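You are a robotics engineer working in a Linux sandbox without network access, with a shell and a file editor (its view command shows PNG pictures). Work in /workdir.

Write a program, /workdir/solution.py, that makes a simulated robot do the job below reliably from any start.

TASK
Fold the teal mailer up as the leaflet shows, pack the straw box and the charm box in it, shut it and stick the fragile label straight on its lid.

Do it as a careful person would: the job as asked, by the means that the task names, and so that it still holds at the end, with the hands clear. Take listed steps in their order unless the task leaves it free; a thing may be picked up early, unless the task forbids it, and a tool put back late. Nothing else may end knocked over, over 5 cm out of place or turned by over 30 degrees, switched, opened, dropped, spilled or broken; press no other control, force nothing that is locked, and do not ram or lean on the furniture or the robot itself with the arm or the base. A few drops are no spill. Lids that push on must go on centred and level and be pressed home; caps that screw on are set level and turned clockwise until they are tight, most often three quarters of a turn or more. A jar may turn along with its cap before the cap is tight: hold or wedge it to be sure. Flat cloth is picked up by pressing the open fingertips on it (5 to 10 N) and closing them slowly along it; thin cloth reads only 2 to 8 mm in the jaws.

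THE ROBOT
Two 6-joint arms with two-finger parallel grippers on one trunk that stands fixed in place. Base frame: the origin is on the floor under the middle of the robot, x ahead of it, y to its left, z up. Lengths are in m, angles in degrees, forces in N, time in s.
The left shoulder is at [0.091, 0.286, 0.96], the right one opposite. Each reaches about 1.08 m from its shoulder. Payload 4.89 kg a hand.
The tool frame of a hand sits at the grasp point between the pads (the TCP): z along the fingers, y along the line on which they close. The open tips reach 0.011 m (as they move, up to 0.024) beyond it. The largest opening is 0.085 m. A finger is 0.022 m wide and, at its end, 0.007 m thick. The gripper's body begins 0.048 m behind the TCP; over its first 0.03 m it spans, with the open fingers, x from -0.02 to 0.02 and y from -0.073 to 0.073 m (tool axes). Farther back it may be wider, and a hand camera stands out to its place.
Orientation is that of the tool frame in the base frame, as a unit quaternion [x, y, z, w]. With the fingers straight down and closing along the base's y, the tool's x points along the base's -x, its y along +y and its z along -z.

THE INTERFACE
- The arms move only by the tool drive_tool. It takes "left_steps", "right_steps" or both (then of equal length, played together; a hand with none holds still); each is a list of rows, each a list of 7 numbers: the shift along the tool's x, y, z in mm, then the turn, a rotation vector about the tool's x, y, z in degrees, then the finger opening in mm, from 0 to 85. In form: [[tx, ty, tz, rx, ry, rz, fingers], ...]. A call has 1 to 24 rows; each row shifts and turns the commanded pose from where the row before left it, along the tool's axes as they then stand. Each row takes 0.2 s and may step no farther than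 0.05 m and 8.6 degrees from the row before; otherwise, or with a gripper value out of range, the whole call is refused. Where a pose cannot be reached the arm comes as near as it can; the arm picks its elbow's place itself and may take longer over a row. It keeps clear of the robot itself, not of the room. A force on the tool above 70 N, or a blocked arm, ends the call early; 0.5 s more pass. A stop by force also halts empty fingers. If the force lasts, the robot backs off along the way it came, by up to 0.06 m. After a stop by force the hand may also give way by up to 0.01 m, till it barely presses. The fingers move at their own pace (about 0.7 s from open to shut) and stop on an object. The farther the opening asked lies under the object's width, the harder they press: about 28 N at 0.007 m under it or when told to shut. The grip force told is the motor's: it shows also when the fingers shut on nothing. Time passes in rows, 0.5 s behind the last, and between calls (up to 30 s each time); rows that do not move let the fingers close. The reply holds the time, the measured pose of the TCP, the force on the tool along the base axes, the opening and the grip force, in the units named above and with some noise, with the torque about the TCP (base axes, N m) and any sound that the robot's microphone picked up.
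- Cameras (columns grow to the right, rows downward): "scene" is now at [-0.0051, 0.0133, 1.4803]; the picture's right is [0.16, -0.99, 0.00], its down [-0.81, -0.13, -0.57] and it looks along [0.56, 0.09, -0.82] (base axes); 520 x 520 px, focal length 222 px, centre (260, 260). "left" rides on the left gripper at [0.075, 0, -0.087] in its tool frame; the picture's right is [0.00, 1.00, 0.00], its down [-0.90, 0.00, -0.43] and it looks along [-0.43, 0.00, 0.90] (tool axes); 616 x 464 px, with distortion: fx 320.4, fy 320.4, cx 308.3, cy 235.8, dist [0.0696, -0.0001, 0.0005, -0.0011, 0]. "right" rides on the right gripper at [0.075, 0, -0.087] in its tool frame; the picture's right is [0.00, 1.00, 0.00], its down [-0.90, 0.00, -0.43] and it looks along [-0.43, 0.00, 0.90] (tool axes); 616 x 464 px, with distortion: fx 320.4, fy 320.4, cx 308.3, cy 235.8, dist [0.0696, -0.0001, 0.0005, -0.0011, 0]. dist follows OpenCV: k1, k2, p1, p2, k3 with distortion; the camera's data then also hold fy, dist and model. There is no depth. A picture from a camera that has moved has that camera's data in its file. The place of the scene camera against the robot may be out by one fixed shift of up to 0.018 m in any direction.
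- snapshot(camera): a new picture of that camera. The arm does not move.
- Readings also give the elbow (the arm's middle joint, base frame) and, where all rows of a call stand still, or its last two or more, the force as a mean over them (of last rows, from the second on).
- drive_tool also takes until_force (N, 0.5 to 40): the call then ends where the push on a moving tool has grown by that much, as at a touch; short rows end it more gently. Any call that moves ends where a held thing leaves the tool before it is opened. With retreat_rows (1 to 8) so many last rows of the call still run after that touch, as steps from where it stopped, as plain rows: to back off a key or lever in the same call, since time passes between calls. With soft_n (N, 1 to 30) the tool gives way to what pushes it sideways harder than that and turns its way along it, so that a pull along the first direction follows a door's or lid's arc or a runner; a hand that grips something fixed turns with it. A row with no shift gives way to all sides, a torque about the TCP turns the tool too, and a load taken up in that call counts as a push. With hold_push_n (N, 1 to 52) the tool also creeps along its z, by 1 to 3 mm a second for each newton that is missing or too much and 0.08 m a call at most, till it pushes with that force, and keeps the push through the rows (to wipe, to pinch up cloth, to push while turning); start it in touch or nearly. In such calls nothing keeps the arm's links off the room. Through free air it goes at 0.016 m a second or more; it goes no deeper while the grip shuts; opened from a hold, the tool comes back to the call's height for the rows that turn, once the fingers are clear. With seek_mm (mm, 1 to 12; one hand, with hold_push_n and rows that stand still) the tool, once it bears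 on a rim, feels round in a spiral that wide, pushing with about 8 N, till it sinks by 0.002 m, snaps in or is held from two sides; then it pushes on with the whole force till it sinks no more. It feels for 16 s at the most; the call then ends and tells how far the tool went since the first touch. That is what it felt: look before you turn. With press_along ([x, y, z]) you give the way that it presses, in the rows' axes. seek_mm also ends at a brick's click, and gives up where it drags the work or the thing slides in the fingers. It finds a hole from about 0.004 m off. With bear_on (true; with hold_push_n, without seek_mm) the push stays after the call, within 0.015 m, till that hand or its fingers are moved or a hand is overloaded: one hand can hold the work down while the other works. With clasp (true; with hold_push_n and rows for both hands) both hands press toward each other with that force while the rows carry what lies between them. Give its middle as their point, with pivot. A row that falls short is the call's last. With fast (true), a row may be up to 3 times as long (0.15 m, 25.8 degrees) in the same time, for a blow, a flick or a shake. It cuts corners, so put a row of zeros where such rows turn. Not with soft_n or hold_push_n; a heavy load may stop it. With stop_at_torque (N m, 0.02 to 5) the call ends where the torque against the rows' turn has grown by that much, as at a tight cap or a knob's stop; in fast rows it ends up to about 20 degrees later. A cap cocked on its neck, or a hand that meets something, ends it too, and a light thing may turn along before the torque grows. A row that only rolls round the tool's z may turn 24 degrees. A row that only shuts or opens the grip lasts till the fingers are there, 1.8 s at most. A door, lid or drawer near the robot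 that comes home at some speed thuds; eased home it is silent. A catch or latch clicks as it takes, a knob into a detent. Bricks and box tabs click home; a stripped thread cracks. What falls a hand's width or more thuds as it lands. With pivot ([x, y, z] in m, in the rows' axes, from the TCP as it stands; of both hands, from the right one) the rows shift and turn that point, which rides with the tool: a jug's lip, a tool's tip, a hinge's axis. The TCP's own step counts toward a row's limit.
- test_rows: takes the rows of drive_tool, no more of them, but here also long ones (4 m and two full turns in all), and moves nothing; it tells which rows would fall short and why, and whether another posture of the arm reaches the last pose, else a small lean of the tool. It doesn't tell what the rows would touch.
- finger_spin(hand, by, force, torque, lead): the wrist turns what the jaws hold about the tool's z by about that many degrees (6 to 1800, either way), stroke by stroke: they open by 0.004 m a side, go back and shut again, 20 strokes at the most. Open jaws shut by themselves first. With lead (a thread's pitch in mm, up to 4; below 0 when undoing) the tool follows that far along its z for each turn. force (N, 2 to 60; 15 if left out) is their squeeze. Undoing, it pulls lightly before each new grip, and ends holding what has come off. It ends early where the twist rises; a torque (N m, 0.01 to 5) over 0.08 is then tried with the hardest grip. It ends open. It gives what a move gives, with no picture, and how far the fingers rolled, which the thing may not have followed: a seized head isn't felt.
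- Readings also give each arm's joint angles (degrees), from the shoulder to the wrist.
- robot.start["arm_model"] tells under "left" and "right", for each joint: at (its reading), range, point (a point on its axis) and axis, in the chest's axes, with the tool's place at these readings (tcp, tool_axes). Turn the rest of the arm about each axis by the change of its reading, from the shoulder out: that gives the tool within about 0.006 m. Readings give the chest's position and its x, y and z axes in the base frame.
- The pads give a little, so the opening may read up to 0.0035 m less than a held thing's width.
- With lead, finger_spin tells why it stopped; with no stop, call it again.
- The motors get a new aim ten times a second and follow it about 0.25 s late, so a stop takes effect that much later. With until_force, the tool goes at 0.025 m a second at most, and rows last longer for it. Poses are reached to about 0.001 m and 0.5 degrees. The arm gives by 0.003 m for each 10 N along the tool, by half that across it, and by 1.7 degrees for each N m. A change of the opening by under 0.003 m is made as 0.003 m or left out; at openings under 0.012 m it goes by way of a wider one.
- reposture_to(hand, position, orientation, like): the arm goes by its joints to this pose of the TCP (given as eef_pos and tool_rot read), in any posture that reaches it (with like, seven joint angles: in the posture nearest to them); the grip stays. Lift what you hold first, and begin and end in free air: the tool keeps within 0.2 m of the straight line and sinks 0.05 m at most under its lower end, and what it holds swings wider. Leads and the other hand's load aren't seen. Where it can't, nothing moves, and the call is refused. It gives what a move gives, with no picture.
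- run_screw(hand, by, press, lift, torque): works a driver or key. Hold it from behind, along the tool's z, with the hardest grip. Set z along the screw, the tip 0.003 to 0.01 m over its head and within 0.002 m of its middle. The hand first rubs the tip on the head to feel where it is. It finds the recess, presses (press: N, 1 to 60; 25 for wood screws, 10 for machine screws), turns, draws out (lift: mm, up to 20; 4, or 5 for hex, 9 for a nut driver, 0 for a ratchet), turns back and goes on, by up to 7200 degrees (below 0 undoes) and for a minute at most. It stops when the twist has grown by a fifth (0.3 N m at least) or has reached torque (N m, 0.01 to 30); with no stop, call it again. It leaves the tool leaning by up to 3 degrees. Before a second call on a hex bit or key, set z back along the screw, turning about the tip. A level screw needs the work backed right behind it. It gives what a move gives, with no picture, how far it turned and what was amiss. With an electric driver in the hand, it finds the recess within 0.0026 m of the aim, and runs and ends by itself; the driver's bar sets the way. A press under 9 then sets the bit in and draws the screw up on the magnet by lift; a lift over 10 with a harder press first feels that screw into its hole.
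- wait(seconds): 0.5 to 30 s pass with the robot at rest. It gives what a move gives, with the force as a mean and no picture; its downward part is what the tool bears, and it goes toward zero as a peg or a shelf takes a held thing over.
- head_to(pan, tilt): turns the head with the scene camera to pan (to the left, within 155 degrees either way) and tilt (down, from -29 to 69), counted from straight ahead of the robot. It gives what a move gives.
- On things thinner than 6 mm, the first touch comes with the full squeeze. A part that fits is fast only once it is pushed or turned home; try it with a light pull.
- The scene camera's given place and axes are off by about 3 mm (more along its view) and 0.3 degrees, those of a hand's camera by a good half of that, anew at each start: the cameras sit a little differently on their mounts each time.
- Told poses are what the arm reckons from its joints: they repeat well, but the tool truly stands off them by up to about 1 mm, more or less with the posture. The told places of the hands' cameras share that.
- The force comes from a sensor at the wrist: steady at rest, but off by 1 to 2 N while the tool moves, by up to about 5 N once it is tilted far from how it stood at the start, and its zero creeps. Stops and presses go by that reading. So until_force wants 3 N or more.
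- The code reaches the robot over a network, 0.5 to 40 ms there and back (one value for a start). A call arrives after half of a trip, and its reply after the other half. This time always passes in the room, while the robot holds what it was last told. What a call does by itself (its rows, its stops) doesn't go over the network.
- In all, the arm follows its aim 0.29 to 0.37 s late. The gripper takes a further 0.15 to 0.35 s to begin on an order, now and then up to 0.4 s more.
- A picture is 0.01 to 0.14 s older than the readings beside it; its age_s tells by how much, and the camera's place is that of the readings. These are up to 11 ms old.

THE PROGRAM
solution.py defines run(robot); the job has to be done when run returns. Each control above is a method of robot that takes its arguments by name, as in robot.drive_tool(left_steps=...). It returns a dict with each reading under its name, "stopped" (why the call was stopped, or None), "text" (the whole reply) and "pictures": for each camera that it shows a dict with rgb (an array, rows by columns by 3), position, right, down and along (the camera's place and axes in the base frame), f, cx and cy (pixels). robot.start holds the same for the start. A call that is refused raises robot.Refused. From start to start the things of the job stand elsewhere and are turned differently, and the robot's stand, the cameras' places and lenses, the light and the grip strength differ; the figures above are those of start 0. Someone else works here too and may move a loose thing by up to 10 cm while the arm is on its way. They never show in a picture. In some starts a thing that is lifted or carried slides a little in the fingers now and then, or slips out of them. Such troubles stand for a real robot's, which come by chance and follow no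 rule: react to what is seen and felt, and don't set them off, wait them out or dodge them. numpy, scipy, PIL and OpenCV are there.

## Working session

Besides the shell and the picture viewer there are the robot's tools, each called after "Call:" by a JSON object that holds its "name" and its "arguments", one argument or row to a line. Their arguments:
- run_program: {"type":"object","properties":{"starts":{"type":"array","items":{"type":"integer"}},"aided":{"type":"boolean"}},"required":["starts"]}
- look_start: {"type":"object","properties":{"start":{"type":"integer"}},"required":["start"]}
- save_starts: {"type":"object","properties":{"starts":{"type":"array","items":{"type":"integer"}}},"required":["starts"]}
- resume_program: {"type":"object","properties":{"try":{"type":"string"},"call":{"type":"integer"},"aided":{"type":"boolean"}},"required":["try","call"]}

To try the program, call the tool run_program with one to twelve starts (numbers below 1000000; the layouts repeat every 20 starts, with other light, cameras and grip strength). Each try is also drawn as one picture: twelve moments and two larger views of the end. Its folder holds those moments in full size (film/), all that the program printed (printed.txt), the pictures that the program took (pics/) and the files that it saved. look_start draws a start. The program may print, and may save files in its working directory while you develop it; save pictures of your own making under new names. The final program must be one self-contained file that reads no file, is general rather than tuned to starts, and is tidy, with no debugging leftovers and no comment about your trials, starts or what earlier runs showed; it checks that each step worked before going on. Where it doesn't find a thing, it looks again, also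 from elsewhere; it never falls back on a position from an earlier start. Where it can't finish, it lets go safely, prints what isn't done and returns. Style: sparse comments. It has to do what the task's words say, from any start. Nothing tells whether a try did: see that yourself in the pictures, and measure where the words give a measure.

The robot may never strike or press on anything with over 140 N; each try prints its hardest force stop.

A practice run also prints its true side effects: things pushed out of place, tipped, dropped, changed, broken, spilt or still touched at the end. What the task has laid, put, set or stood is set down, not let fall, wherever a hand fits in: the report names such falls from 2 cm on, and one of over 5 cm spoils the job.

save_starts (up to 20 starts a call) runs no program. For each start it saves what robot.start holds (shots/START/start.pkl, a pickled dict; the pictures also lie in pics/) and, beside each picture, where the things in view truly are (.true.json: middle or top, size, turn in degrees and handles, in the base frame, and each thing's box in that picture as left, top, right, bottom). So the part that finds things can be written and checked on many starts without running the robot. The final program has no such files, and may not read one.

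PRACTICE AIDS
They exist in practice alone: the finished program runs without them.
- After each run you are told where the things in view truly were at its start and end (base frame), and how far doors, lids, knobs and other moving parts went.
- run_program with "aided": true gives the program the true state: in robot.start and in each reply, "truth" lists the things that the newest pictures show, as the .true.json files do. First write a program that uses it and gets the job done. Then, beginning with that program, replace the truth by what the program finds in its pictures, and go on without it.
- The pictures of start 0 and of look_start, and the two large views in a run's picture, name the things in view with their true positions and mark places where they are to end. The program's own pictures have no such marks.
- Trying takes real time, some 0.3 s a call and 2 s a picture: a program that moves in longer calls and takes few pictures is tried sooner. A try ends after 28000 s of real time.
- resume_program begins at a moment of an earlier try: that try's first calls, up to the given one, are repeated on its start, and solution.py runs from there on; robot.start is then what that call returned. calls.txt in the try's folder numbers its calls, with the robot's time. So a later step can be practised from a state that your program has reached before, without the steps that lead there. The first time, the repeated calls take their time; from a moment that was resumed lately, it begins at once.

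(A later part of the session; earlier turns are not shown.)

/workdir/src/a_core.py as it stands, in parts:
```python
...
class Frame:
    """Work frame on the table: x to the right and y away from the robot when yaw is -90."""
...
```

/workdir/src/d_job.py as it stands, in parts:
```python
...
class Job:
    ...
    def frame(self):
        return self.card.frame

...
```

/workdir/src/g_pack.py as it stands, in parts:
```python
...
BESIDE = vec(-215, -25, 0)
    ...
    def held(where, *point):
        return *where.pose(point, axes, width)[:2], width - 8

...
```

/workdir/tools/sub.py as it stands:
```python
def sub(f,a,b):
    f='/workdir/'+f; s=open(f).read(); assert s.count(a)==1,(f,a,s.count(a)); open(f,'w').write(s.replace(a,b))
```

```bash
cd /workdir && cat src/g_pack.py src/h_main.py; cat dev/trace.py dev/drop.py; cat rs.sh b.sh build.sh sm.sh
```

```text
GRASPS = {"straw box": (-90, 45, -6), "charm box": (0, 70, -17)}
BESIDE = vec(-215, -25, 0)


def hover(job, hand, name, waypoints, via=()):
    """Goes over the thing and looks at it from there, till it is found where it was thought to be."""
    for _ in range(4):
        before = job.things[name]
        job.drive({hand: [*via, *(before.pose(*w) for w in waypoints)]})
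        frame = before if before.tilt.any() else spot(job, name, [job.view(hand)])
        if frame and np.linalg.norm(frame.origin - before.origin) < 15 and abs(wrap(frame.yaw - before.yaw, 180)) < 12:
            return frame
        job.drive({hand: before.pose(*waypoints[0])})
        search(job, hand, name)
    raise Failed(f"the {name} does not lie still")


def search(job, hand, name):
    """Finds a thing from high above its last place or around it, fixes its pose from two sides, and goes to the perch."""
    rig, level = job.rig, foot(job, name) + 15 * (name != "label")

    def view_from(place, x, y):
        rig.move({hand: Frame((*place[:2], job.frame.origin[2]), -90).pose((x, y, 290), UPRIGHT)})
        return job.view(hand)

    job.drive({hand: rig.shifted(hand, (job.frame.origin[2] + 290 - rig.tip(hand)[2]) * Z)})
    last, found = job.things[name].origin, None
    for inward, y in ((0, 50), (150, 20), (-90, 110), (280, -20), (-60, -20)):
        roughs = [rough.origin for _, rough in candidates(view_from(last, -SIGN[hand] * inward, y), name, level)]
        if roughs:
            near = min(roughs, key=lambda origin: np.linalg.norm(origin - last))
            for reach in (80, 45):
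                found = found or triangulate([view_from(near, x, 30) for x in (-reach, reach)], name, near)
        if found:
            break
    job.go({hand: [perch(hand, 290), perch(hand)]})
    if not found:
        raise Failed(f"the {name} was not found")
    flat = name == "label" or np.linalg.norm(found.tilt) < 9 and found.origin[2] < foot(job, name) + 10
    job.things[name] = Frame((*found.origin[:2], foot(job, name)), found.yaw) if flat else found


def extent(job, name):
    """Least and greatest x and y of a thing, in the mailer's frame."""
    points = job.frame.local(job.things[name].world(block(THINGS[name][1])))
    return points.min(0)[:2], points.max(0)[:2]


def in_mailer(job, name):
    return (np.abs(job.frame.local(job.things[name].origin)[:2]) < (100, 65)).all()


def move_box(job, name):
    """Takes a box by two sides and sets it down on the mailer's floor, or back where it was if that way is blocked."""
    hand, rig = "left", job.rig
    azimuth, width, y = GRASPS[name]
    axes = leaning(0, azimuth)
    frame = hover(job, hand, name, [((0, 0, up), axes, min(85, width + 28)) for up in (150, 80)],
                  [job.frame.pose(BESIDE + 150 * Z, axes, width)])
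    inside = in_mailer(job, name)
    wide = min(85, width + (9 if inside else 28))

    def held(where, *point):
        return *where.pose(point, axes, width)[:2], width - 8

    def carry(poses, **options):
        arrived = rig.move({hand: poses}, carrying=True, **options)
        if abs(rig.opening(hand) - width) > 5:
            raise Failed(f"the {name} is not in the jaws")
        return arrived

    def lower(where, x, y, z):
        """Lowers the box till it stands, and lets go only if that is about at the foreseen height."""
        carry([held(where, x, y, z - 1)], until_force=4)
        if where.local(rig.tip(hand))[2] > z + 12:
            return False
        rig.grip(hand, width + 8)
        job.go({hand: [((x, y - 2, 35), axes, width + 8), ((x, y - 5, 110), axes, width + 8)]}, where)
        return True

    job.go({hand: [((0, 0, up), axes, wide) for up in ((80, 80) if inside else (55, 30))]}, frame)
    job.go({hand: ((0, 0, 8), axes, wide)}, frame, until_force=6)
    carry([held(frame, 0, 0, 8)] * 2)
    way = [held(frame, 0, 0, 85)] if inside else [held(frame, 0, 0, 45), *(held(job.frame, *BESIDE[:2], up) for up in (45, 88))]
    if carry([*way, held(job.frame, -60, y - 12, 88), held(job.frame, 0, y - 3, 85)]) and lower(job.frame, 0, y, 11):
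        return
    carry([held(job.frame, 0, y - 5, 95), *way[::-1]])
    lower(frame, 0, 0, 8)
    raise Failed(f"the {name} does not go in")


def nudge(job):
    """Pushes the straw box toward the back wall to make room in front of it."""
    y, axes = max(-51, extent(job, "straw box")[0][1] - 16), tool(front=-6)
    job.go({"left": [((0, y + up / 10, 11 + up), axes, 45) for up in (140, 100, 70)]})
    job.go({"left": ((0, y, 11), axes, 45)}, until_force=6)
    job.go({"left": ((0, 3, 11), tool(front=6), 45)}, step=8)
    job.go({"left": [((0, -8, 11), UPRIGHT, 45), ((0, -20, 130), UPRIGHT, 45)]})


def peek(job, name):
    """Looks for a box in the mailer; tells whether it lies clear of where the lid's flaps will come down."""
    job.go({"left": ((20, -25, 190), leaning(0, -90), 0)})
    if not spot(job, name, job.look()[1:]):
        return False
    low, high = extent(job, name)
    return (low > (-86, -49)).all() and (high < (86, 68)).all()


def pack(job, name):
    for _ in range(4):
        trouble = job.attempt(move_box, name)
        if not trouble and peek(job, name):
            return
        job.look()
        search(job, "left", name)
    if job.things[name].tilt.any() or not peek(job, name):
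        raise Failed(f"the {name} is not packed ({trouble or 'it is not seen in its place'})")


def make_room(job):
    for _ in range(3):
        job.attempt(nudge)
        if peek(job, "straw box") and extent(job, "straw box")[0][1] > 7:
            return
    raise Failed("the straw box is not at the back")


PEELER = leaning(60, 90, -90)
LABEL_AT = 20
HANGING = np.array([(36, 41, -5), (25, -22, 13), (10, -46, 1), (-54, -45, -30), (-38, 40, -51)])


def peel(job):
    """Pinches the label's overhanging corner and lifts it off the feeder."""
    hand = "right"
    frame = hover(job, hand, "label", [((0, 20, up), UPRIGHT, 0) for up in (170, 130)])

    def at(opening=0, out=0, shift=(0, 0, 0)):
        return vec(15, -36, 0.5) + shift - (14 + out) * PEELER[:, 2], PEELER, opening

    job.go({hand: [((80, -60, 125), leaning(20, 90, -90), 42), at(46, 70, (0, -15, 45))]}, frame)
    job.go({hand: [at(46, 55, (0, -5, 10)), at(46, 35), at(46)]}, frame, until_force=7)
    job.go({hand: [at(opening) for opening in (25, 12, 0, 0)]}, frame)
    if job.rig.opening(hand) > 2:
        raise Failed("more than the label is in the jaws")
    job.go({hand: [at(0, -0.5), at(shift=3 * Z), at(shift=25 * Z)]}, frame, step=4, carrying=True, until_force=8)
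    job.go({hand: [at(shift=70 * Z), at(shift=(0, -10, 80))]}, frame, step=10, carrying=True)


def over_lid(angle, opening=0, out=0, up=0):
    """Where the jaws hold the label when its far edge is on the lid and the rest rises at that angle."""
    point = vec(LABEL_AT - 45 + 60 * cos(angle), -36, LID_TOP + 1 + 60 * sin(angle) + up)
    return point - (14 + out) * PEELER[:, 2], PEELER, opening


def line_up(job):
    """Holds the label over the lid and shifts it till it is seen to hang square; gives the frame to lay it in."""
    frame = job.frame
    wanted = Frame(frame.world(over_lid(40, out=-14, up=30)[0] * (1, 0, 1)), frame.yaw)
    for _ in range(4):
        job.go({"left": ((-70, 10, 200), leaning(20, -90, 160), 0)}, carrying=True)
        job.go({"right": over_lid(40, up=30)}, frame, carrying=True)
        view = job.view("left")
        seen = best_match(matched([(view, pixels)], HANGING, wanted) for pixels in patches(oranges(view)) if len(pixels) > 3000)
        if not seen:
            if job.rig.opening("right") < 0.15:
                raise Failed("the label is not in the jaws")
            break
        swing = wanted.yaw - seen.yaw
        frame = Frame(wanted.origin + turn(Z, swing) @ (frame.origin - seen.origin), frame.yaw + swing)
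        if abs(swing) < 3 and np.linalg.norm(seen.origin - wanted.origin) < 5:
            break
    return frame


def lay(job, frame):
    """Sets the label's drooping far edge on the lid, lays the rest down, and pins it while the jaws draw out."""
    presser = leaning(25, -90)
    job.go({"right": [over_lid(40, up=10), *arc(over_lid, 40, 0, 5)]}, frame, step=6)
    job.go({"left": [((-70, 0, 190), presser, 0), *(((LABEL_AT - 12, 0, LID_TOP + up), presser, 0) for up in (42, 12, 5, 0))]})
    job.go({"right": [over_lid(0, 9, out, 3) for out in (0, 0, 10, 25, 50)]}, frame)
    job.go({"left": ((LABEL_AT - 12, 0, LID_TOP + 30), presser, 0), "right": perch("right")})


def stick_label(job):
    peel(job)
    lay(job, line_up(job))


def rub_down(job):
    """Presses the label on, dab by dab, as wiping would drag the box along."""
    axes = leaning(0, -90)

    def dab(x, y, depth):
        return [((LABEL_AT + x, y, LID_TOP + up), axes, 0) for up in (14, 3, -depth / 2, -depth, -depth, -depth, 3, 14)]

    job.go({"left": dab(0, 0, 4)[:2]})
    zero = job.force("left")
    job.go({"left": dab(0, 0, 4)[2:4]})
    depth = 4 + np.clip((10 - (job.force("left") - zero)[2]) / 2.2, -4, 4)
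    places = (0, 0), (-30, 0), (-30, 30), (0, 30), (30, 30), (30, 0), (30, -30), (0, -30), (-30, -30)
    job.go({"left": [waypoint for place in places for waypoint in dab(*place, depth)] + [((LABEL_AT, 0, 150), axes, 0)]})


def label_on_lid(job):
    job.go({"left": ((LABEL_AT + 30, 0, 190), leaning(0, -90), 0)})
    above = job.view("left")
    job.park()
    for view in (above, *job.look()[::-1]):
        label = locate(view, "label", job.frame.origin[2] + LID_TOP)
        if label and (np.abs(job.frame.local(label.origin)[:2]) < (60, 28)).all():
            return label
    return None


def fold_to(job, joint, step, likely, least, scan, **others):
    job.ensure(f"the {joint} is not folded", step, lambda: job.angle(joint) >= least, {joint: (likely, *scan), **others})


def bring_to_edge(job):
    for _ in range(3):
        job.ensure("the mailer is not at the table's edge", [slide], lambda: in_place(job))
        if calibrate(job):
            return
    raise Failed("the cameras do not agree")


def stand_walls(job):
    def ears(wall, likely):
        return {f"{hand} {wall} ear": (likely, -50, 10) for hand in HANDS}

    fold_to(job, "back", [break_back], 25, 15, (0, 40))
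    fold_to(job, "back", [raise_back], 67, 55, (0, 80))
    fold_to(job, "front", [fold_front], 80, 73, (0, 105), **ears("front", -3))
    fold_to(job, "back", [fold_back], 91, 80, (55, 105), **ears("back", -28))


def fold_ears(job):
    for hand in ("right", "left"):
        for wall in ("front", "back"):
            fold_to(job, f"{hand} {wall} ear", [fold_ear, hand, wall], 94, 84, (-45, 120))


def lift_side(job, hand):
    (hold_front if hand == "left" else hold_side)(job, OTHER[hand])
    pry(job, hand, -56 if hand == "left" else 0)


def lock_side(job, hand, clicks):
    (hold_front if hand == "left" else hold_side)(job, OTHER[hand])
    roll_side(job, hand)
    seat_side(job, hand, clicks)


def fold_sides(job):
    for _ in range(3):
        if not 85 < job.angle("back") < 90:
            job.attempt(set_back, "left", 87)
            job.look({"back": (87, 75, 98)})
    for hand in HANDS:
        fold_to(job, f"{hand} inner", [lift_side, hand], 25, 18, (0, 50))
        clicks = job.rig.clicks + 2
        trouble = job.attempt(lock_side, hand, clicks)
        if job.rig.clicks < clicks:
            raise Failed(f"the {hand} side is not locked ({trouble or 'its tabs did not click'})")
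        parts = {"outer": 89.6, "top": 91, "inner": 88.5, "front ear": 89.6, "back ear": 89.6}
        job.locked.update({f"{hand} {part}": angle for part, angle in parts.items()}, front=90, back=89.5)
        job.let_go(OTHER[hand])
        job.park()
        job.look()


def pack_boxes(job):
    pack(job, "straw box")
    make_room(job)
    pack(job, "charm box")
    job.park(230)
    job.look()


def fold_lid_flaps(job):
    for hand in ("right", "left"):
        fold_to(job, f"{hand} wing", [fold_wing, hand], 98, 82, (0, 120))
    fold_to(job, "tuck", [fold_tuck], 67, 48, (0, 90))


def shut_lid(job):
    for _ in range(3):
        trouble = job.attempt(shut)
        if not trouble:
            job.locked.update(lid=90.5, tuck=89)
            job.look()
            return
        job.look({"lid": (45, 0, 90), "tuck": (75, 45, 110)})
    raise Failed(f"the lid is not shut ({trouble})")


def label_lid(job):
    for _ in range(4):
        trouble = job.attempt(stick_label)
        if not trouble or label_on_lid(job):
            break
    else:
        raise Failed(f"the label is not on the lid ({trouble})")
    rub_down(job)
    label = label_on_lid(job)
    if not label or abs(wrap(label.yaw - job.frame.yaw, 90)) > 5:
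        raise Failed("the label is not seen straight on the lid")


STAGES = [("finding the things", survey), ("squaring the mailer up", bring_to_edge), ("front and back wall", stand_walls),
          ("ears", fold_ears), ("side walls", fold_sides), ("packing", pack_boxes), ("wings and tuck flap", fold_lid_flaps),
          ("shutting", shut_lid), ("label", label_lid)]


def run(robot):
    job = Job(robot)
    for index, (_, stage) in enumerate(STAGES):
        trouble = job.attempt(stage)
        if trouble:
            print(f"Stopped: {trouble}. Not done: {', '.join(name for name, _ in STAGES[index:])}.")
            return


# ---- development tracing ----
import json, pickle, sys, time, traceback
np.set_printoptions(suppress=True, linewidth=220, precision=1)
_TN = {'front wall': 'front', 'back wall': 'back', 'lid': 'lid', 'tuck flap': 'tuck'}
for _s in HANDS:
    _TN.update({_s + ' outer wall': _s + ' outer', _s + ' wall top': _s + ' top', _s + ' inner wall': _s + ' inner', _s + ' lid wing': _s + ' wing', _s + ' front ear': _s + ' front ear', _s + ' back ear': _s + ' back ear'})
_log = open('log.txt', 'w')
def _say(*a): print(*a, file=_log, flush=True)
def _short(n): return ''.join(w[0] for w in n.split()) if ' ' in n else n[0].upper()
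class Dbg:
    def __init__(s, robot):
        s.r = robot; s.start = robot.start; s.truth = {}; s.seen = []; s.n = 0; s.Refused = robot.Refused; s.clock = 0; s.fresh = {}; s.note(robot.start)
    def note(s, rep):
        tr = rep.get('truth'); s.clock = rep.get('clock', s.clock)
        if tr:
            s.seen = tr
            for t in tr: s.truth[t['name']] = t; s.fresh[t['name']] = s.n
        for l in rep.get('text', '').split('\n'):
            if l and not l.startswith(('taken', 'clock', 'left_', 'right_', 'chest', 'head', 'left joints', 'right joints', 'stops so far', 'hardest press')) and 'changed by as much' not in l: _say('   >>', s.n, l[:160])
        return rep
    def __getattr__(s, k):
        f = getattr(s.r, k)
        def g(**kw):
            s.n += 1; rep = f(**kw)
            return s.note(rep) if k != 'test_rows' else rep
        return g
    def angles(s, age=0): return {v: s.truth['teal mailer ' + k]['now'] for k, v in _TN.items() if s.fresh.get('teal mailer ' + k, -99) >= s.n - age}
    def pose(s, f, age=0):
        if s.fresh.get('teal mailer', -99) < s.n - age: return ''
        m = s.truth['teal mailer']; return '%s %.0f t%g' % (np.round(f.local(1000 * vec(*m['centre']))).astype(int), wrap(m['yaw'] - f.yaw), m['tilt'])
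_J = []
def _where():
    fs = [f for f in traceback.extract_stack()[:-2] if f.name not in ('go', 'drive', 'move', 'grip', 'ensure', 'step', '<lambda>', '_move', '_look')]
    return '%s:%d' % (fs[-1].name, fs[-1].lineno)
def _state(tag):
    j = _J[0]; r = j.rig.robot
    _say('#%d %s |' % (r.n, tag), ' '.join('%s%s%s w%.1f/%.0f' % (h[0], np.round(j.frame.local(j.rig.tip(h))).astype(int), np.round(j.force(h)).astype(int), j.rig.opening(h), j.rig.squeeze(h)) for h in HANDS), '|', r.pose(j.frame), ' '.join('%s=%.0f' % (_short(k), v) for k, v in sorted(r.angles().items()) if abs(v) > 1.5))
_m0, _w0, _l0, _i0, _v0 = Rig.move, Rig.wait, Job.look, Job.__init__, Job.view
def _move(s, *a, **k):
    ok = _m0(s, *a, **k); _state(_where() + ('' if ok else ' STOPPED')); return ok
def _wait(s, *a, **k): _w0(s, *a, **k); _state('wait')
def _init(s, robot): _i0(s, robot); _J[:] = [s]; s.shots = []
def _view(s, camera, picture=None):
    picture = picture or s.rig.picture(camera)
    hands = [(s.rig.tip(h), s.rig.pose(h)[1], s.rig.opening(h)) for h in HANDS]
    s.shots.append(dict(n=s.rig.robot.n, camera=camera, picture={**picture, 'rgb': cv2.imencode('.png', picture['rgb'])[1]}, hands=hands, mount=s.cameras[camera].mount.copy(), cast=(s.cameras[camera].cast, s.cameras[camera].greys), truth=dict(s.rig.robot.truth), frame=(s.frame.origin, s.frame.yaw), angles=dict(s.card.angles), locked=dict(s.locked)))
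    return _v0(s, camera, picture)
def _look(s, expected=None, *a, **k):
    r = s.rig.robot; n = len(s.shots); t = time.process_time(); before = s.frame
    try: out = _l0(s, expected, *a, **k)
    finally:
        for x in s.shots[n:]: x['expected'] = expected; x['look'] = n
    T = r.angles(4); sup = [s.card.support([v]) for v in out]
    _say('#%d LOOK %s moved %s %.1f err %s sup %s %.1fs |' % (r.n, _where(), before.local(s.frame.origin)[:2], s.frame.yaw - before.yaw, r.pose(s.frame, 4), ['%d/%d' % (x.sum(), len(x)) for x in sup], time.process_time() - t),
         ' '.join('%s=%.0f%s' % (_short(k), v, '(%.0f)' % T[k] if k in T and abs(T[k] - v) > 1.5 else '') for k, v in sorted(s.card.angles.items()) if abs(v) > 1.5 or abs(T.get(k, 0)) > 1.5))
    s.saves[r.n] = dict(frame=(list(s.frame.origin), s.frame.yaw), angles={k: float(v) for k, v in s.card.angles.items()}, locked=dict(s.locked), edge=s.edge and float(s.edge), mounts={k: list(v.mount) for k, v in s.cameras.items()}, casts={k: (v.cast.tolist(), v.greys) for k, v in s.cameras.items()}, things={k: (list(v.origin), v.yaw) for k, v in s.things.items()}, aim={h: [np.asarray(x).tolist() for x in a] for h, a in s.rig.aim.items()}, ways={h: [[np.asarray(x).tolist() for x in p] for p in w] for h, w in s.ways_out.items()})
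    return out
_s0 = spot
def spot(job, name, views):
    f = _s0(job, name, views); r = job.rig.robot; k = name if name != 'label' else 'fragile label'; t = r.truth.get(k)
    if len(views) <= 2: _say('#%d SPOT %s' % (r.n, name), f and (job.frame.local(f.origin), round(f.yaw - job.frame.yaw, 1)), 'true', t and r.fresh[k] >= r.n - 1 and (job.frame.local(1000 * vec(*t['centre'])), round(t['yaw'] - job.frame.yaw, 1), t.get('tilt')))
    return f
_q0 = search
def search(job, hand, name):
    _q0(job, hand, name); f = job.things[name]; t = job.rig.robot.truth.get(name if name != 'label' else 'fragile label')
    _say('#%d SEARCH %s' % (job.rig.robot.n, name), job.frame.local(f.world((0, 0, THINGS[name][1][2] / 2))), round(f.yaw - job.frame.yaw, 1), f.tilt, 'true', t and (job.frame.local(1000 * vec(*t['centre'])), round(t['yaw'] - job.frame.yaw, 1), t.get('tilt')))
_r0 = Rig.resync
def _resync(s, hands):
    b = dict(s.aim); _r0(s, hands)
    for h in hands:
        if s.aim[h] is not b[h]: _say('#%d RESYNC' % s.robot.n, h, s.aim[h][0] - b[h][0], '%.1f' % np.degrees(Rotation.from_matrix(s.aim[h][1].T @ b[h][1]).magnitude()))
Rig.resync = _resync
Rig.move, Rig.wait, Job.look, Job.__init__, Job.view, Job.saves = _move, _wait, _look, _init, _view, {}
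def restore(robot, d):
    j = Job(robot); j.card = Card(Frame(*d['frame']), d['angles']); j.edge = d['edge']; j.locked = d.get('locked', {})
    for k, v in d['mounts'].items(): j.cameras[k].mount[:] = v
    for k, v in d.get('casts', {}).items(): j.cameras[k].cast, j.cameras[k].greys = np.float32(v[0]), v[1]
    j.things = {k: Frame(*v) for k, v in d['things'].items()}
    j.ways_out = {h: [(np.array(p[0]), np.array(p[1]), p[2]) for p in w] for h, w in d['ways'].items()}
    j.rig.aim = {h: (np.array(p[0]), np.array(p[1]), p[2]) for h, p in d['aim'].items()}
    return j
_a0 = Job.withdraw
def _withdraw(s):
    _say('#%d TROUBLE' % s.rig.robot.n, repr(sys.exc_info()[1]), [f.name for f in traceback.extract_tb(sys.exc_info()[2])][1:]); _a0(s)
Job.withdraw = _withdraw
_run0 = run
def run(robot):
    robot = Dbg(robot)
    try: (globals().get('resumed') or _run0)(robot)
    except Failed as e: print('FAILED', e, 'at call', robot.n); _say(traceback.format_exc())
    finally:
        if _J:
            j = _J[0]; pickle.dump(j.shots, open('shots.pkl', 'wb')); json.dump(j.saves, open('saves.json', 'w')); _say('mounts', [c.mount for c in j.cameras.values()])


def drop(job, name, x, up=88):
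    hand, rig = "left", job.rig
    azimuth, width, y = GRASPS[name]
    axes = leaning(0, azimuth)
    frame = hover(job, hand, name, [((0, 0, u), axes, min(85, width + 28)) for u in (150, 80)], [job.frame.pose(BESIDE + 150 * Z, axes, width)])
    job.go({hand: [((0, 0, u), axes, min(85, width + (9 if in_mailer(job, name) else 28))) for u in (80, 30, 8)]}, frame)
    job.go({hand: [((0, 0, 8), axes, width - 8)] * 2 + [((0, 0, 88), axes, width - 8)]}, frame)
    job.go({hand: ((x, y - 10, up), axes, width - 8)})
    rig.grip(hand, width + 6); rig.wait(1)
    job.withdraw(); job.look()
    t = rig.robot.truth[name]
    print(name, x, job.frame.local(1000 * vec(*t['centre'])).round(), round(wrap(t['yaw'] - job.frame.yaw, 180)), t.get('tilt'), t.get('foot_top_z'), rig.robot.n - rig.robot.fresh[name])
#!/bin/bash
# rs.sh RUN CALL 'python body using job' : builds a resume program from the look that ended at that call (numbers as in log.txt)
cd /workdir; python3 - "$@" <<'P'
import sys,glob,json
d=sorted(glob.glob('runs/%s*'%sys.argv[1]))[-1]; S=json.load(open(d+'/saves.json'))[sys.argv[2]]
body='\n'.join('    '+l for l in sys.argv[3].split('\n'))
open('dev/resume.py','w').write('\n\ndef resumed(robot):\n    robot.n = %s\n    job = restore(robot, %r)\n%s\n'%(sys.argv[2],S,body))
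print(d)
P
./b.sh dev/resume.py
#!/bin/bash
cd /workdir; ./build.sh src/[a-h]_*.py dev/trace.py "$@"
#!/bin/bash
cd /workdir; cat "$@" > solution.py; mkdir -p /tmp/imp; cd /tmp/imp; python3 -c "
import runpy,dis,builtins,types
g=runpy.run_path('/workdir/solution.py')
def walk(c):
    for i in dis.get_instructions(c):
        if i.opname=='LOAD_GLOBAL' and i.argval not in g and not hasattr(builtins,i.argval): print('UNDEFINED',i.argval,'in',c.co_name)
    for k in c.co_consts:
        if isinstance(k,types.CodeType): walk(k)
walk(compile(open('/workdir/solution.py').read(),'s','exec'))"
#!/bin/bash
# sm.sh RUN : one summary per start of a run
cd /workdir; for d in $(ls -d runs/${1}_* | sort -V); do echo "== $d $(cat $d/printed.txt | head -3)"; ./lg.sh ${d#runs/} | grep -E "TROUBLE|>>|STOPPED|RESYNC" | grep -vE "carry.*STOPPED|click, click|changed by|held thing left" | cut -c1-170; python3 - $d <<'Q'
import sys,re,collections
L=open(sys.argv[1]+'/log.txt').read().split('\n')
looks=[l for l in L if ' LOOK ' in l]
f=0
for l in L:
    for m in re.finditer(r'\]\[ *(-?\d+) +(-?\d+) +(-?\d+)\]',l):
        v=sum(int(x)**2 for x in m.groups())**.5
        if v>f: f,w=v,l.split()[1]
print('   looks',len(looks),'seats',sum('seat_side' in l for l in L),'max force %.0f'%f,w,'last',L[-3][:40] if len(L)>3 else '')
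Q
done
```

```bash
cd /workdir && ./rs.sh 078_start59 339 'print(job.attempt(label_lid))' && cat lg.sh && ls runs | tail -5
```

```text
runs/078_start59
#!/bin/bash
# lg.sh [run-prefix] : log of a run, finished folds left out
cd /workdir; d=$(ls -d runs/${1}* | sort -V | tail -1)
sed -E 's/array//g; s/np.float64//g; s/\[ */[/g; s/  */ /g; s/ (lbe|lfe|rbe|rfe)=(89|9[0-9]|-2[5-8])(\([0-9]+\))?//g; s/ (lo|ro|li|lt|ri|rt)=(8[6-9]|9[0-5])(\((8[6-9]|9[0-5])\))?\b\)?//g; s/ (B|F)=(89|90|91) / /g; s/ (B|F)=(89|90|91)( |$)/\3/g; s/ -?0 t0//' $d/log.txt | cut -c1-220
078_start56
078_start57
078_start59
079_start59
080_start59
```

Call:
{"name": "resume_program", "arguments": {
  "try": "078_start59",
  "call": 339,
  "aided": true
}}

```text
start 59: the program ran to its end; ended at 704 s after 27 calls; force stops 0; side effects: none; picture: runs/081_start59/film.png
truly, at the start (base frame, m): teal mailer middle [0.719, -0.037, 0.741], turned -127.0 degrees; straw box middle [0.637, 0.347, 0.749], turned -74.0 degrees; teal mailer inside top [0.723, -0.039, 0.743], turned -127.0 degrees; charm box middle [0.744, 0.37, 0.75], turned -95.0 degrees; fragile label middle [0.692, -0.36, 0.815], turned -106.0 degrees; teal mailer right back ear middle [0.715, -0.203, 0.741], turned to 0.0 degrees (shut 90.0, open 0.0); teal mailer right outer wall middle [0.634, -0.149, 0.741], turned to 0.0 degrees (shut 90.0, open 0.0); teal mailer right wall top middle [0.612, -0.177, 0.741], turned to 0.0 degrees (shut 90.0, open 0.0); teal mailer right inner wall middle [0.591, -0.205, 0.741], turned to 0.0 degrees (shut 90.0, open 0.0); label feeder middle [0.728, -0.37, 0.777], turned -106.0 degrees; teal mailer right lid wing middle [0.803, -0.253, 0.741], turned to 0.0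 degrees (shut 90.0, open 0.0); teal mailer back wall middle [0.798, -0.097, 0.741], turned to -0.0 degrees (shut 90.0, open 0.0); teal mailer right front ear middle [0.56, -0.085, 0.741], turned to -0.0 degrees (shut 90.0, open 0.0); teal mailer lid middle [0.876, -0.156, 0.741], turned to 0.0 degrees (shut 90.0, open 0.0); teal mailer front wall middle [0.641, 0.023, 0.741], turned to 0.0 degrees (shut 90.0, open 0.0); teal mailer tuck flap middle [0.95, -0.213, 0.741], turned to -0.0 degrees (shut 90.0, open 0.0)
truly, at the end (base frame, m): fragile label middle [0.575, -0.025, 0.806], turned -91.0 degrees; teal mailer right wall top middle [0.573, -0.112, 0.806], turned to 93.4 degrees (shut 90.0, open 0.0); teal mailer left wall top middle [0.575, 0.098, 0.806], turned to 92.0 degrees (shut 90.0, open 0.0); teal mailer right outer wall middle [0.573, -0.116, 0.774], turned to 89.6 degrees (shut 90.0, open 0.0); teal mailer left outer wall middle [0.575, 0.101, 0.774], turned to 89.6 degrees (shut 90.0, open 0.0); teal mailer right lid wing middle [0.574, -0.1, 0.78], turned to 99.3 degrees (shut 90.0, open 0.0); teal mailer left lid wing middle [0.575, 0.086, 0.78], turned to 98.8 degrees (shut 90.0, open 0.0); teal mailer right inner wall middle [0.573, -0.109, 0.774], turned to 85.9 degrees (shut 90.0, open 0.0); teal mailer left inner wall middle [0.574, 0.094, 0.774], turned to 87.4 degrees (shut 90.0, open 0.0); teal mailer lid middle [0.575, -0.007, 0.804], turned to 91.5 degrees (shut 90.0, open 0.0); teal mailer front wall middle [0.507, -0.007, 0.774], turned to 89.6 degrees (shut 90.0, open 0.0); teal mailer tuck flap middle [0.51, -0.007, 0.773], turned to 88.1 degrees (shut 90.0, open 0.0); teal mailer back wall middle [0.64, -0.008, 0.774], turned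 to 90.6 degrees (shut 90.0, open 0.0); label feeder middle [0.728, -0.37, 0.777], turned -106.0 degrees
truly, parts that move: teal mailer right back ear turns from 90 (shut) to 0 (open) degrees: 0 at the start, 0 to 0 on the way, 0 at the end; teal mailer right outer wall turns from 90 (shut) to 0 (open) degrees: 0 at the start, 0 to 89.6 on the way, 89.6 at the end; teal mailer right wall top turns from 90 (shut) to 0 (open) degrees: 0 at the start, 0 to 93.5 on the way, 93.4 at the end; teal mailer right inner wall turns from 90 (shut) to 0 (open) degrees: 0 at the start, 0 to 85.9 on the way, 85.9 at the end; teal mailer right lid wing turns from 90 (shut) to 0 (open) degrees: 0 at the start, 0 to 99.3 on the way, 99.3 at the end; teal mailer back wall turns from 90 (shut) to 0 (open) degrees: -0 at the start, -0 to 90.8 on the way, 90.6 at the end; teal mailer right front ear turns from 90 (shut) to 0 (open) degrees: -0 at the start, -0 to -0 on the way, -0 at the end; teal mailer lid turns from 90 (shut) to 0 (open) degrees: 0 at the start, 0 to 91.5 on the way, 91.5 at the end
None
```

```bash
cd /workdir && ./lg.sh 081 | cut -c1-200; ls runs/081_start59/pics
```

```text
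#340 hover:1254 | l[-206 -53 200][-1 0 0] w0.0/21 r[363 149 205][1 0 0] w0.0/22 | lw=99 L=91 rw=99 T=89
#341 SPOT label (([353.4, 124. , 75. ]), -16.0) true (([352. , 122.2, 74.9]), -15.3, 0)
#342 peel:1387 | l[-206 -53 200][0 0 -1] w0.0/21 r[424 52 163][1 -1 1] w46.4/0 | lw=99 L=91 T=89
#343 peel:1388 | l[-206 -53 200][0 0 -1] w0.0/21 r[369 83 82][2 -1 1] w46.4/0 | lw=99 L=91 T=89
#344 peel:1389 | l[-206 -53 200][0 0 -1] w0.0/21 r[370 83 82][3 -1 2] w0.4/20 | lw=99 L=91 T=89
#345 peel:1392 | l[-206 -53 200][0 1 0] w0.0/21 r[369 82 106][2 -1 1] w0.4/21 | lw=99 L=91 T=89
#346 peel:1393 | l[-206 -53 200][0 0 -1] w0.0/21 r[366 73 162][2 -1 0] w0.4/20 | lw=99 L=91 T=89
#347 line_up:1407 | l[-70 9 199][-2 1 -1] w0.0/21 r[366 73 162][2 -1 1] w0.4/21 | lw=99 L=91 T=89
#348 line_up:1408 | l[-70 10 199][-2 0 -1] w0.0/21 r[33 -36 141][2 -1 2] w0.4/20 | lw=99 L=91 T=89
#350 lay:1425 | l[-70 10 199][-1 1 -1] w0.0/21 r[45 -32 73][2 -1 2] w0.4/21 | lw=99 L=91 rw=99 T=89
#352 lay:1426 | l[8 -1 71][-2 -3 11] w0.0/18 r[45 -32 73][1 0 0] w0.4/21 | lw=99 L=91 rw=99 T=88
#353 lay:1427 | l[8 -1 71][-2 -2 10] w0.0/18 r[88 -34 102][1 -1 1] w10.0/0 | lw=99 L=92 rw=99 T=88
#354 lay:1428 | l[7 -2 96][-2 0 0] w0.0/21 r[205 -54 200][1 -1 -1] w0.0/22 | lw=99 L=92 rw=99 T=88
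#355 rub_down:1443 | l[20 -2 69][0 0 0] w0.0/21 r[205 -54 200][1 -1 0] w0.0/23 | lw=99 L=92 rw=99 T=88
#356 rub_down:1445 | l[20 -2 66][-2 -1 9] w0.0/21 r[205 -54 200][1 -1 0] w0.0/23 | lw=99 L=92 rw=99 T=88
#360 rub_down:1448 | l[20 -1 148][-1 1 0] w0.0/21 r[205 -54 200][1 -1 0] w0.0/22 | lw=99 L=92 rw=99 T=88
#361 label_on_lid:1452 | l[50 -1 189][-1 1 -1] w0.0/21 r[205 -54 200][1 -1 0] w0.0/23 | lw=99 L=92 rw=99 T=88
#363 park:660 | l[-205 -56 199][-1 0 0] w0.0/21 r[205 -54 200][1 -1 0] w0.0/22 | L=92 rw=99 T=88
#366 LOOK label_on_lid:1455 moved [1.1 0.3] 0.1 err sup ['265/276', '46/57', '45/60'] 1.0s | lw=98 L=90(86)(93) rw=96(99) T=89
mounts [([0.5, 4. , -1. , -0.1, 0. , 0.1]), ([1.7, -0.5, -4.6, -0. , 0.1, -0. ]), ([0. , -0.7, -1.6, 0. , 0.1, -0. ])]
386_right.json
386_right.png
388_right.json
388_right.png
396_left.json
396_left.png
410_left.json
410_left.png
412_scene.json
412_scene.png
413_left.json
413_left.png
414_right.json
414_right.png
```

View /workdir/runs/081_start59/film.png

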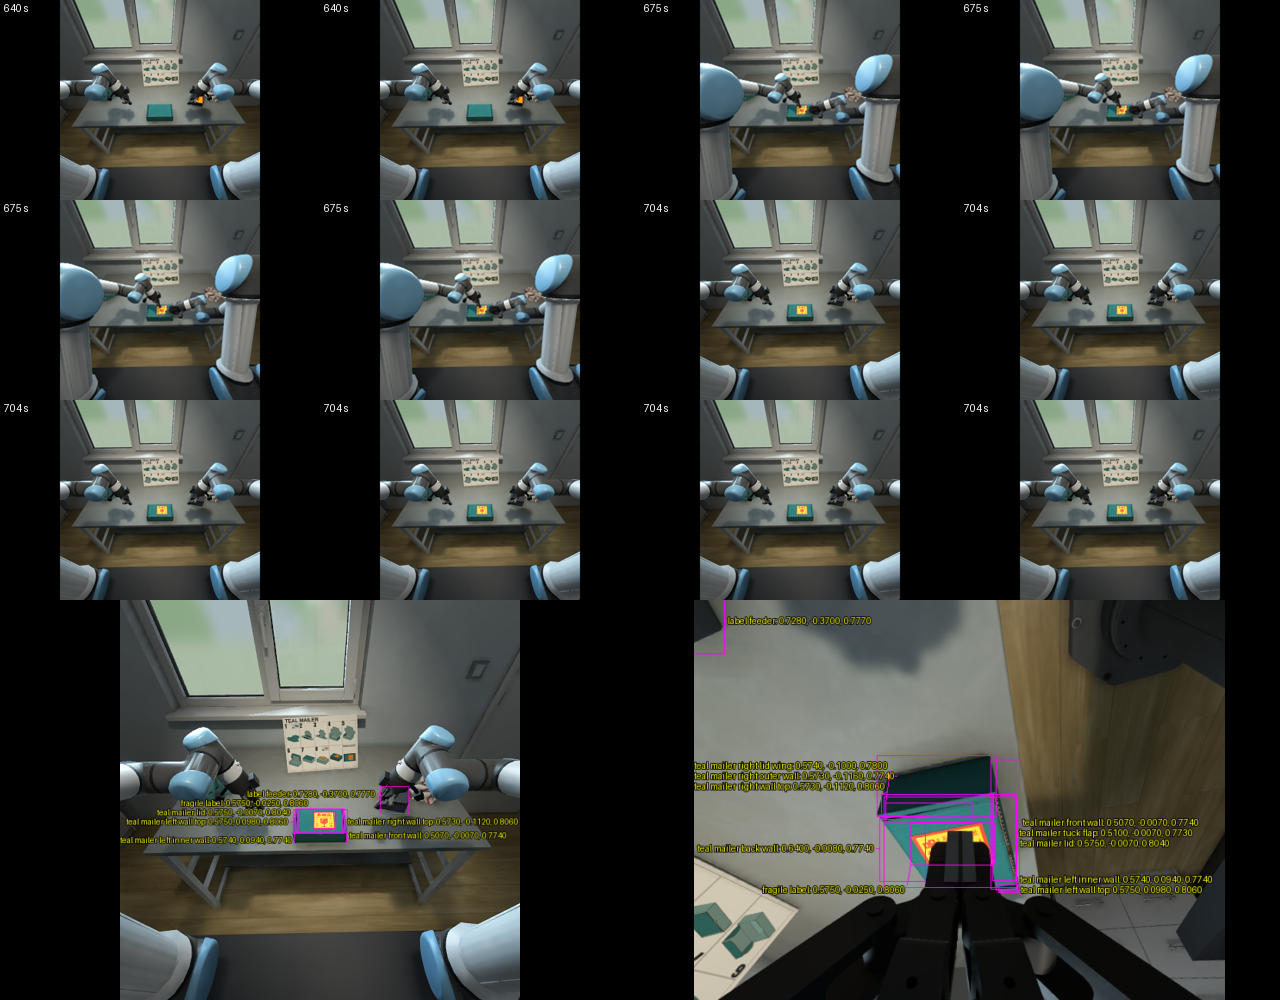

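```bash
cd /workdir && python3 - <<'E'
exec(open('tools/sub.py').read())
sub('src/g_pack.py', '''    way = [held(frame, 0, 0, 85)] if inside else [held(frame, 0, 0, 45), *(held(job.frame, *BESIDE[:2], up) for up in (45, 88))]
''', '''    if inside or frame.tilt.any():
        way = [held(Frame((*frame.origin[:2], job.frame.origin[2]), frame.yaw), 0, 0, 92)]
    else:
        way = [held(frame, 0, 0, 45), *(held(job.frame, *BESIDE[:2], up) for up in (45, 88))]
''')
E
./rs.sh 078_start59 254 'drop(job, "straw box", -130)
print(job.attempt(pack, "straw box"))
print(job.attempt(make_room))
drop(job, "charm box", -100)
print(job.attempt(pack, "charm box"))' && ./b.sh dev/drop.py dev/resume.py
```

```text
runs/078_start59
UNDEFINED drop in resumed
UNDEFINED drop in resumed
```

Call:
{"name": "resume_program", "arguments": {
  "try": "078_start59",
  "call": 254,
  "aided": true
}}

```text
start 59: the program ran to its end; ended at 619 s after 107 calls; force stops 0; side effects: charm box was let fall 5 cm into its place; picture: runs/082_start59/film.png
truly, at the start (base frame, m): teal mailer middle [0.719, -0.037, 0.741], turned -127.0 degrees; straw box middle [0.637, 0.347, 0.749], turned -74.0 degrees; teal mailer inside top [0.723, -0.039, 0.743], turned -127.0 degrees; charm box middle [0.744, 0.37, 0.75], turned -95.0 degrees; fragile label middle [0.692, -0.36, 0.815], turned -106.0 degrees; teal mailer right back ear middle [0.715, -0.203, 0.741], turned to 0.0 degrees (shut 90.0, open 0.0); teal mailer right outer wall middle [0.634, -0.149, 0.741], turned to 0.0 degrees (shut 90.0, open 0.0); teal mailer right wall top middle [0.612, -0.177, 0.741], turned to 0.0 degrees (shut 90.0, open 0.0); teal mailer right inner wall middle [0.591, -0.205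, 0.741], turned to 0.0 degrees (shut 90.0, open 0.0); label feeder middle [0.728, -0.37, 0.777], turned -106.0 degrees; teal mailer right lid wing middle [0.803, -0.253, 0.741], turned to 0.0 degrees (shut 90.0, open 0.0); teal mailer back wall middle [0.798, -0.097, 0.741], turned to -0.0 degrees (shut 90.0, open 0.0); teal mailer right front ear middle [0.56, -0.085, 0.741], turned to -0.0 degrees (shut 90.0, open 0.0); teal mailer lid middle [0.876, -0.156, 0.741], turned to 0.0 degrees (shut 90.0, open 0.0); teal mailer front wall middle [0.641, 0.023, 0.741], turned to 0.0 degrees (shut 90.0, open 0.0); teal mailer tuck flap middle [0.95, -0.213, 0.741], turned to -0.0 degrees (shut 90.0, open 0.0)
truly, at the end (base frame, m): teal mailer middle [0.576, -0.008, 0.741], turned -91.0 degrees; straw box middle [0.613, -0.004, 0.752], turned -90.0 degrees; teal mailer inside top [0.58, -0.008, 0.743], turned -91.0 degrees; charm box middle [0.553, 0.079, 0.778], turned -171.0 degrees; fragile label middle [0.692, -0.36, 0.815], turned -106.0 degrees; teal mailer right lid wing middle [0.642, -0.13, 0.873], turned to 0.1 degrees (shut 90.0, open 0.0); teal mailer left lid wing middle [0.644, 0.113, 0.873], turned to 0.5 degrees (shut 90.0, open 0.0); teal mailer left wall top middle [0.577, 0.097, 0.806], turned to 92.1 degrees (shut 90.0, open 0.0); teal mailer right wall top middle [0.575, -0.113, 0.806], turned to 93.7 degrees (shut 90.0, open 0.0); teal mailer left outer wall middle [0.577, 0.101, 0.774], turned to 89.6 degrees (shut 90.0, open 0.0); teal mailer right outer wall middle [0.575, -0.116, 0.774], turned to 89.6 degrees (shut 90.0, open 0.0); teal mailer left inner wall middle [0.577, 0.094, 0.774], turned to 87.3 degrees (shut 90.0, open 0.0); teal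 mailer right inner wall middle [0.575, -0.109, 0.774], turned to 85.6 degrees (shut 90.0, open 0.0); teal mailer tuck flap middle [0.643, -0.009, 0.965], turned to 0.8 degrees (shut 90.0, open 0.0); teal mailer lid middle [0.643, -0.009, 0.871], turned to 0.5 degrees (shut 90.0, open 0.0); teal mailer front wall middle [0.51, -0.007, 0.774], turned to 90.4 degrees (shut 90.0, open 0.0)
truly, parts that move: teal mailer right back ear turns from 90 (shut) to 0 (open) degrees: 0 at the start, 0 to 89.6 on the way, 89.6 at the end; teal mailer right outer wall turns from 90 (shut) to 0 (open) degrees: 0 at the start, 0 to 89.6 on the way, 89.6 at the end; teal mailer right wall top turns from 90 (shut) to 0 (open) degrees: 0 at the start, 0 to 93.7 on the way, 93.7 at the end; teal mailer right inner wall turns from 90 (shut) to 0 (open) degrees: 0 at the start, 0 to 85.6 on the way, 85.6 at the end; teal mailer right lid wing turns from 90 (shut) to 0 (open) degrees: 0 at the start, 0 to 0.1 on the way, 0.1 at the end; teal mailer back wall turns from 90 (shut) to 0 (open) degrees: -0 at the start, -0 to 89.4 on the way, 89.4 at the end; teal mailer right front ear turns from 90 (shut) to 0 (open) degrees: -0 at the start, -0 to 89.6 on the way, 89.6 at the end; teal mailer lid turns from 90 (shut) to 0 (open) degrees: 0 at the start, 0 to 0.5 on the way, 0.5 at the end
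straw box -130 [-138.  -15.   55.] -1 40 [0.74, 0.849] 0
None
None
charm box -100 [-87. -25.  38.] -80 90 [0.743, 0.813] 0
the charm box was not found
```

```bash
cd /workdir && ./lg.sh 082 | grep -E "SEARCH|SPOT|TROUBLE|STOPPED|>>|carry|lower|move_box" | cut -c1-190
```

```text
#256 SPOT straw box (([-352.6, 58.8, 0. ]), 17.2) true (([-353.9, 56.9, 8.9]), 16.7, 0)
#261 TROUBLE None []
#273 SPOT straw box None true (([-138.5, -15.3, 54.9]), -0.7, 40)
#282 SEARCH straw box [-137.1 -14.1 54.7] -0.4 [-0.1 -41.2] true (([-138.5, -15.3, 54.9]), -0.7, 40)
#284 move_box:1326 | l[-152 -14 71][-2 0 -1] w72.8/0 r[205 -56 200][1 -1 0] w0.0/21 | [0 0 1] -1 t0
#285 move_box:1327 | l[-137 -14 54][-2 -1 -1] w72.8/0 r[205 -56 200][1 -1 0] w0.0/21 | [0 0 1] -1 t0
#286 carry:1312 | l[-137 -14 54][-1 0 -1] w44.8/28 r[205 -56 200][1 -1 0] w0.0/21 | [0 0 1] -1 t0
#287 carry:1312 | l[-1 -9 84][0 1 -1] w44.8/28 r[205 -56 200][1 -1 0] w0.0/21 | [1 0 1] -1 t0
#288 carry:1312 STOPPED | l[-1 -6 13][-1 1 -2] w44.8/28 r[205 -56 200][1 -1 0] w0.0/21 | [2 0 1] -1 t0
#289 lower:1322 | l[-1 -6 15][0 1 -1] w53.2/0 r[205 -56 200][1 0 0] w0.0/21 | [2 0 1] -1 t0
#290 lower:1323 | l[-1 -11 110][0 1 0] w53.2/0 r[205 -55 200][1 -1 0] w0.0/20 | [2 0 1] -1 t0
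#294 SPOT straw box (([-1., -6., 0.]), 0.4) true (([-2.8, -7.1, 11.9]), 0.5, 0)
#302 SPOT straw box (([-1.3, 37.1, 0. ]), 0.4) true (([-3.2, 35.2, 11.9]), 0.4, 0)
#304 SPOT charm box (([-377.8, 164.9, 0. ]), -4.9) true (([-378.1, 163.5, 9.9]), -4.6, 0)
#309 TROUBLE None []
#321 SPOT charm box None true (([-87. , -24.8, 37.9]), -80.4, 90)
#334 TROUBLE Failed('the charm box was not found') ['move_box', 'hover', 'search', 'search']
#355 TROUBLE Failed('the charm box was not found') ['pack', 'search', 'search']
```

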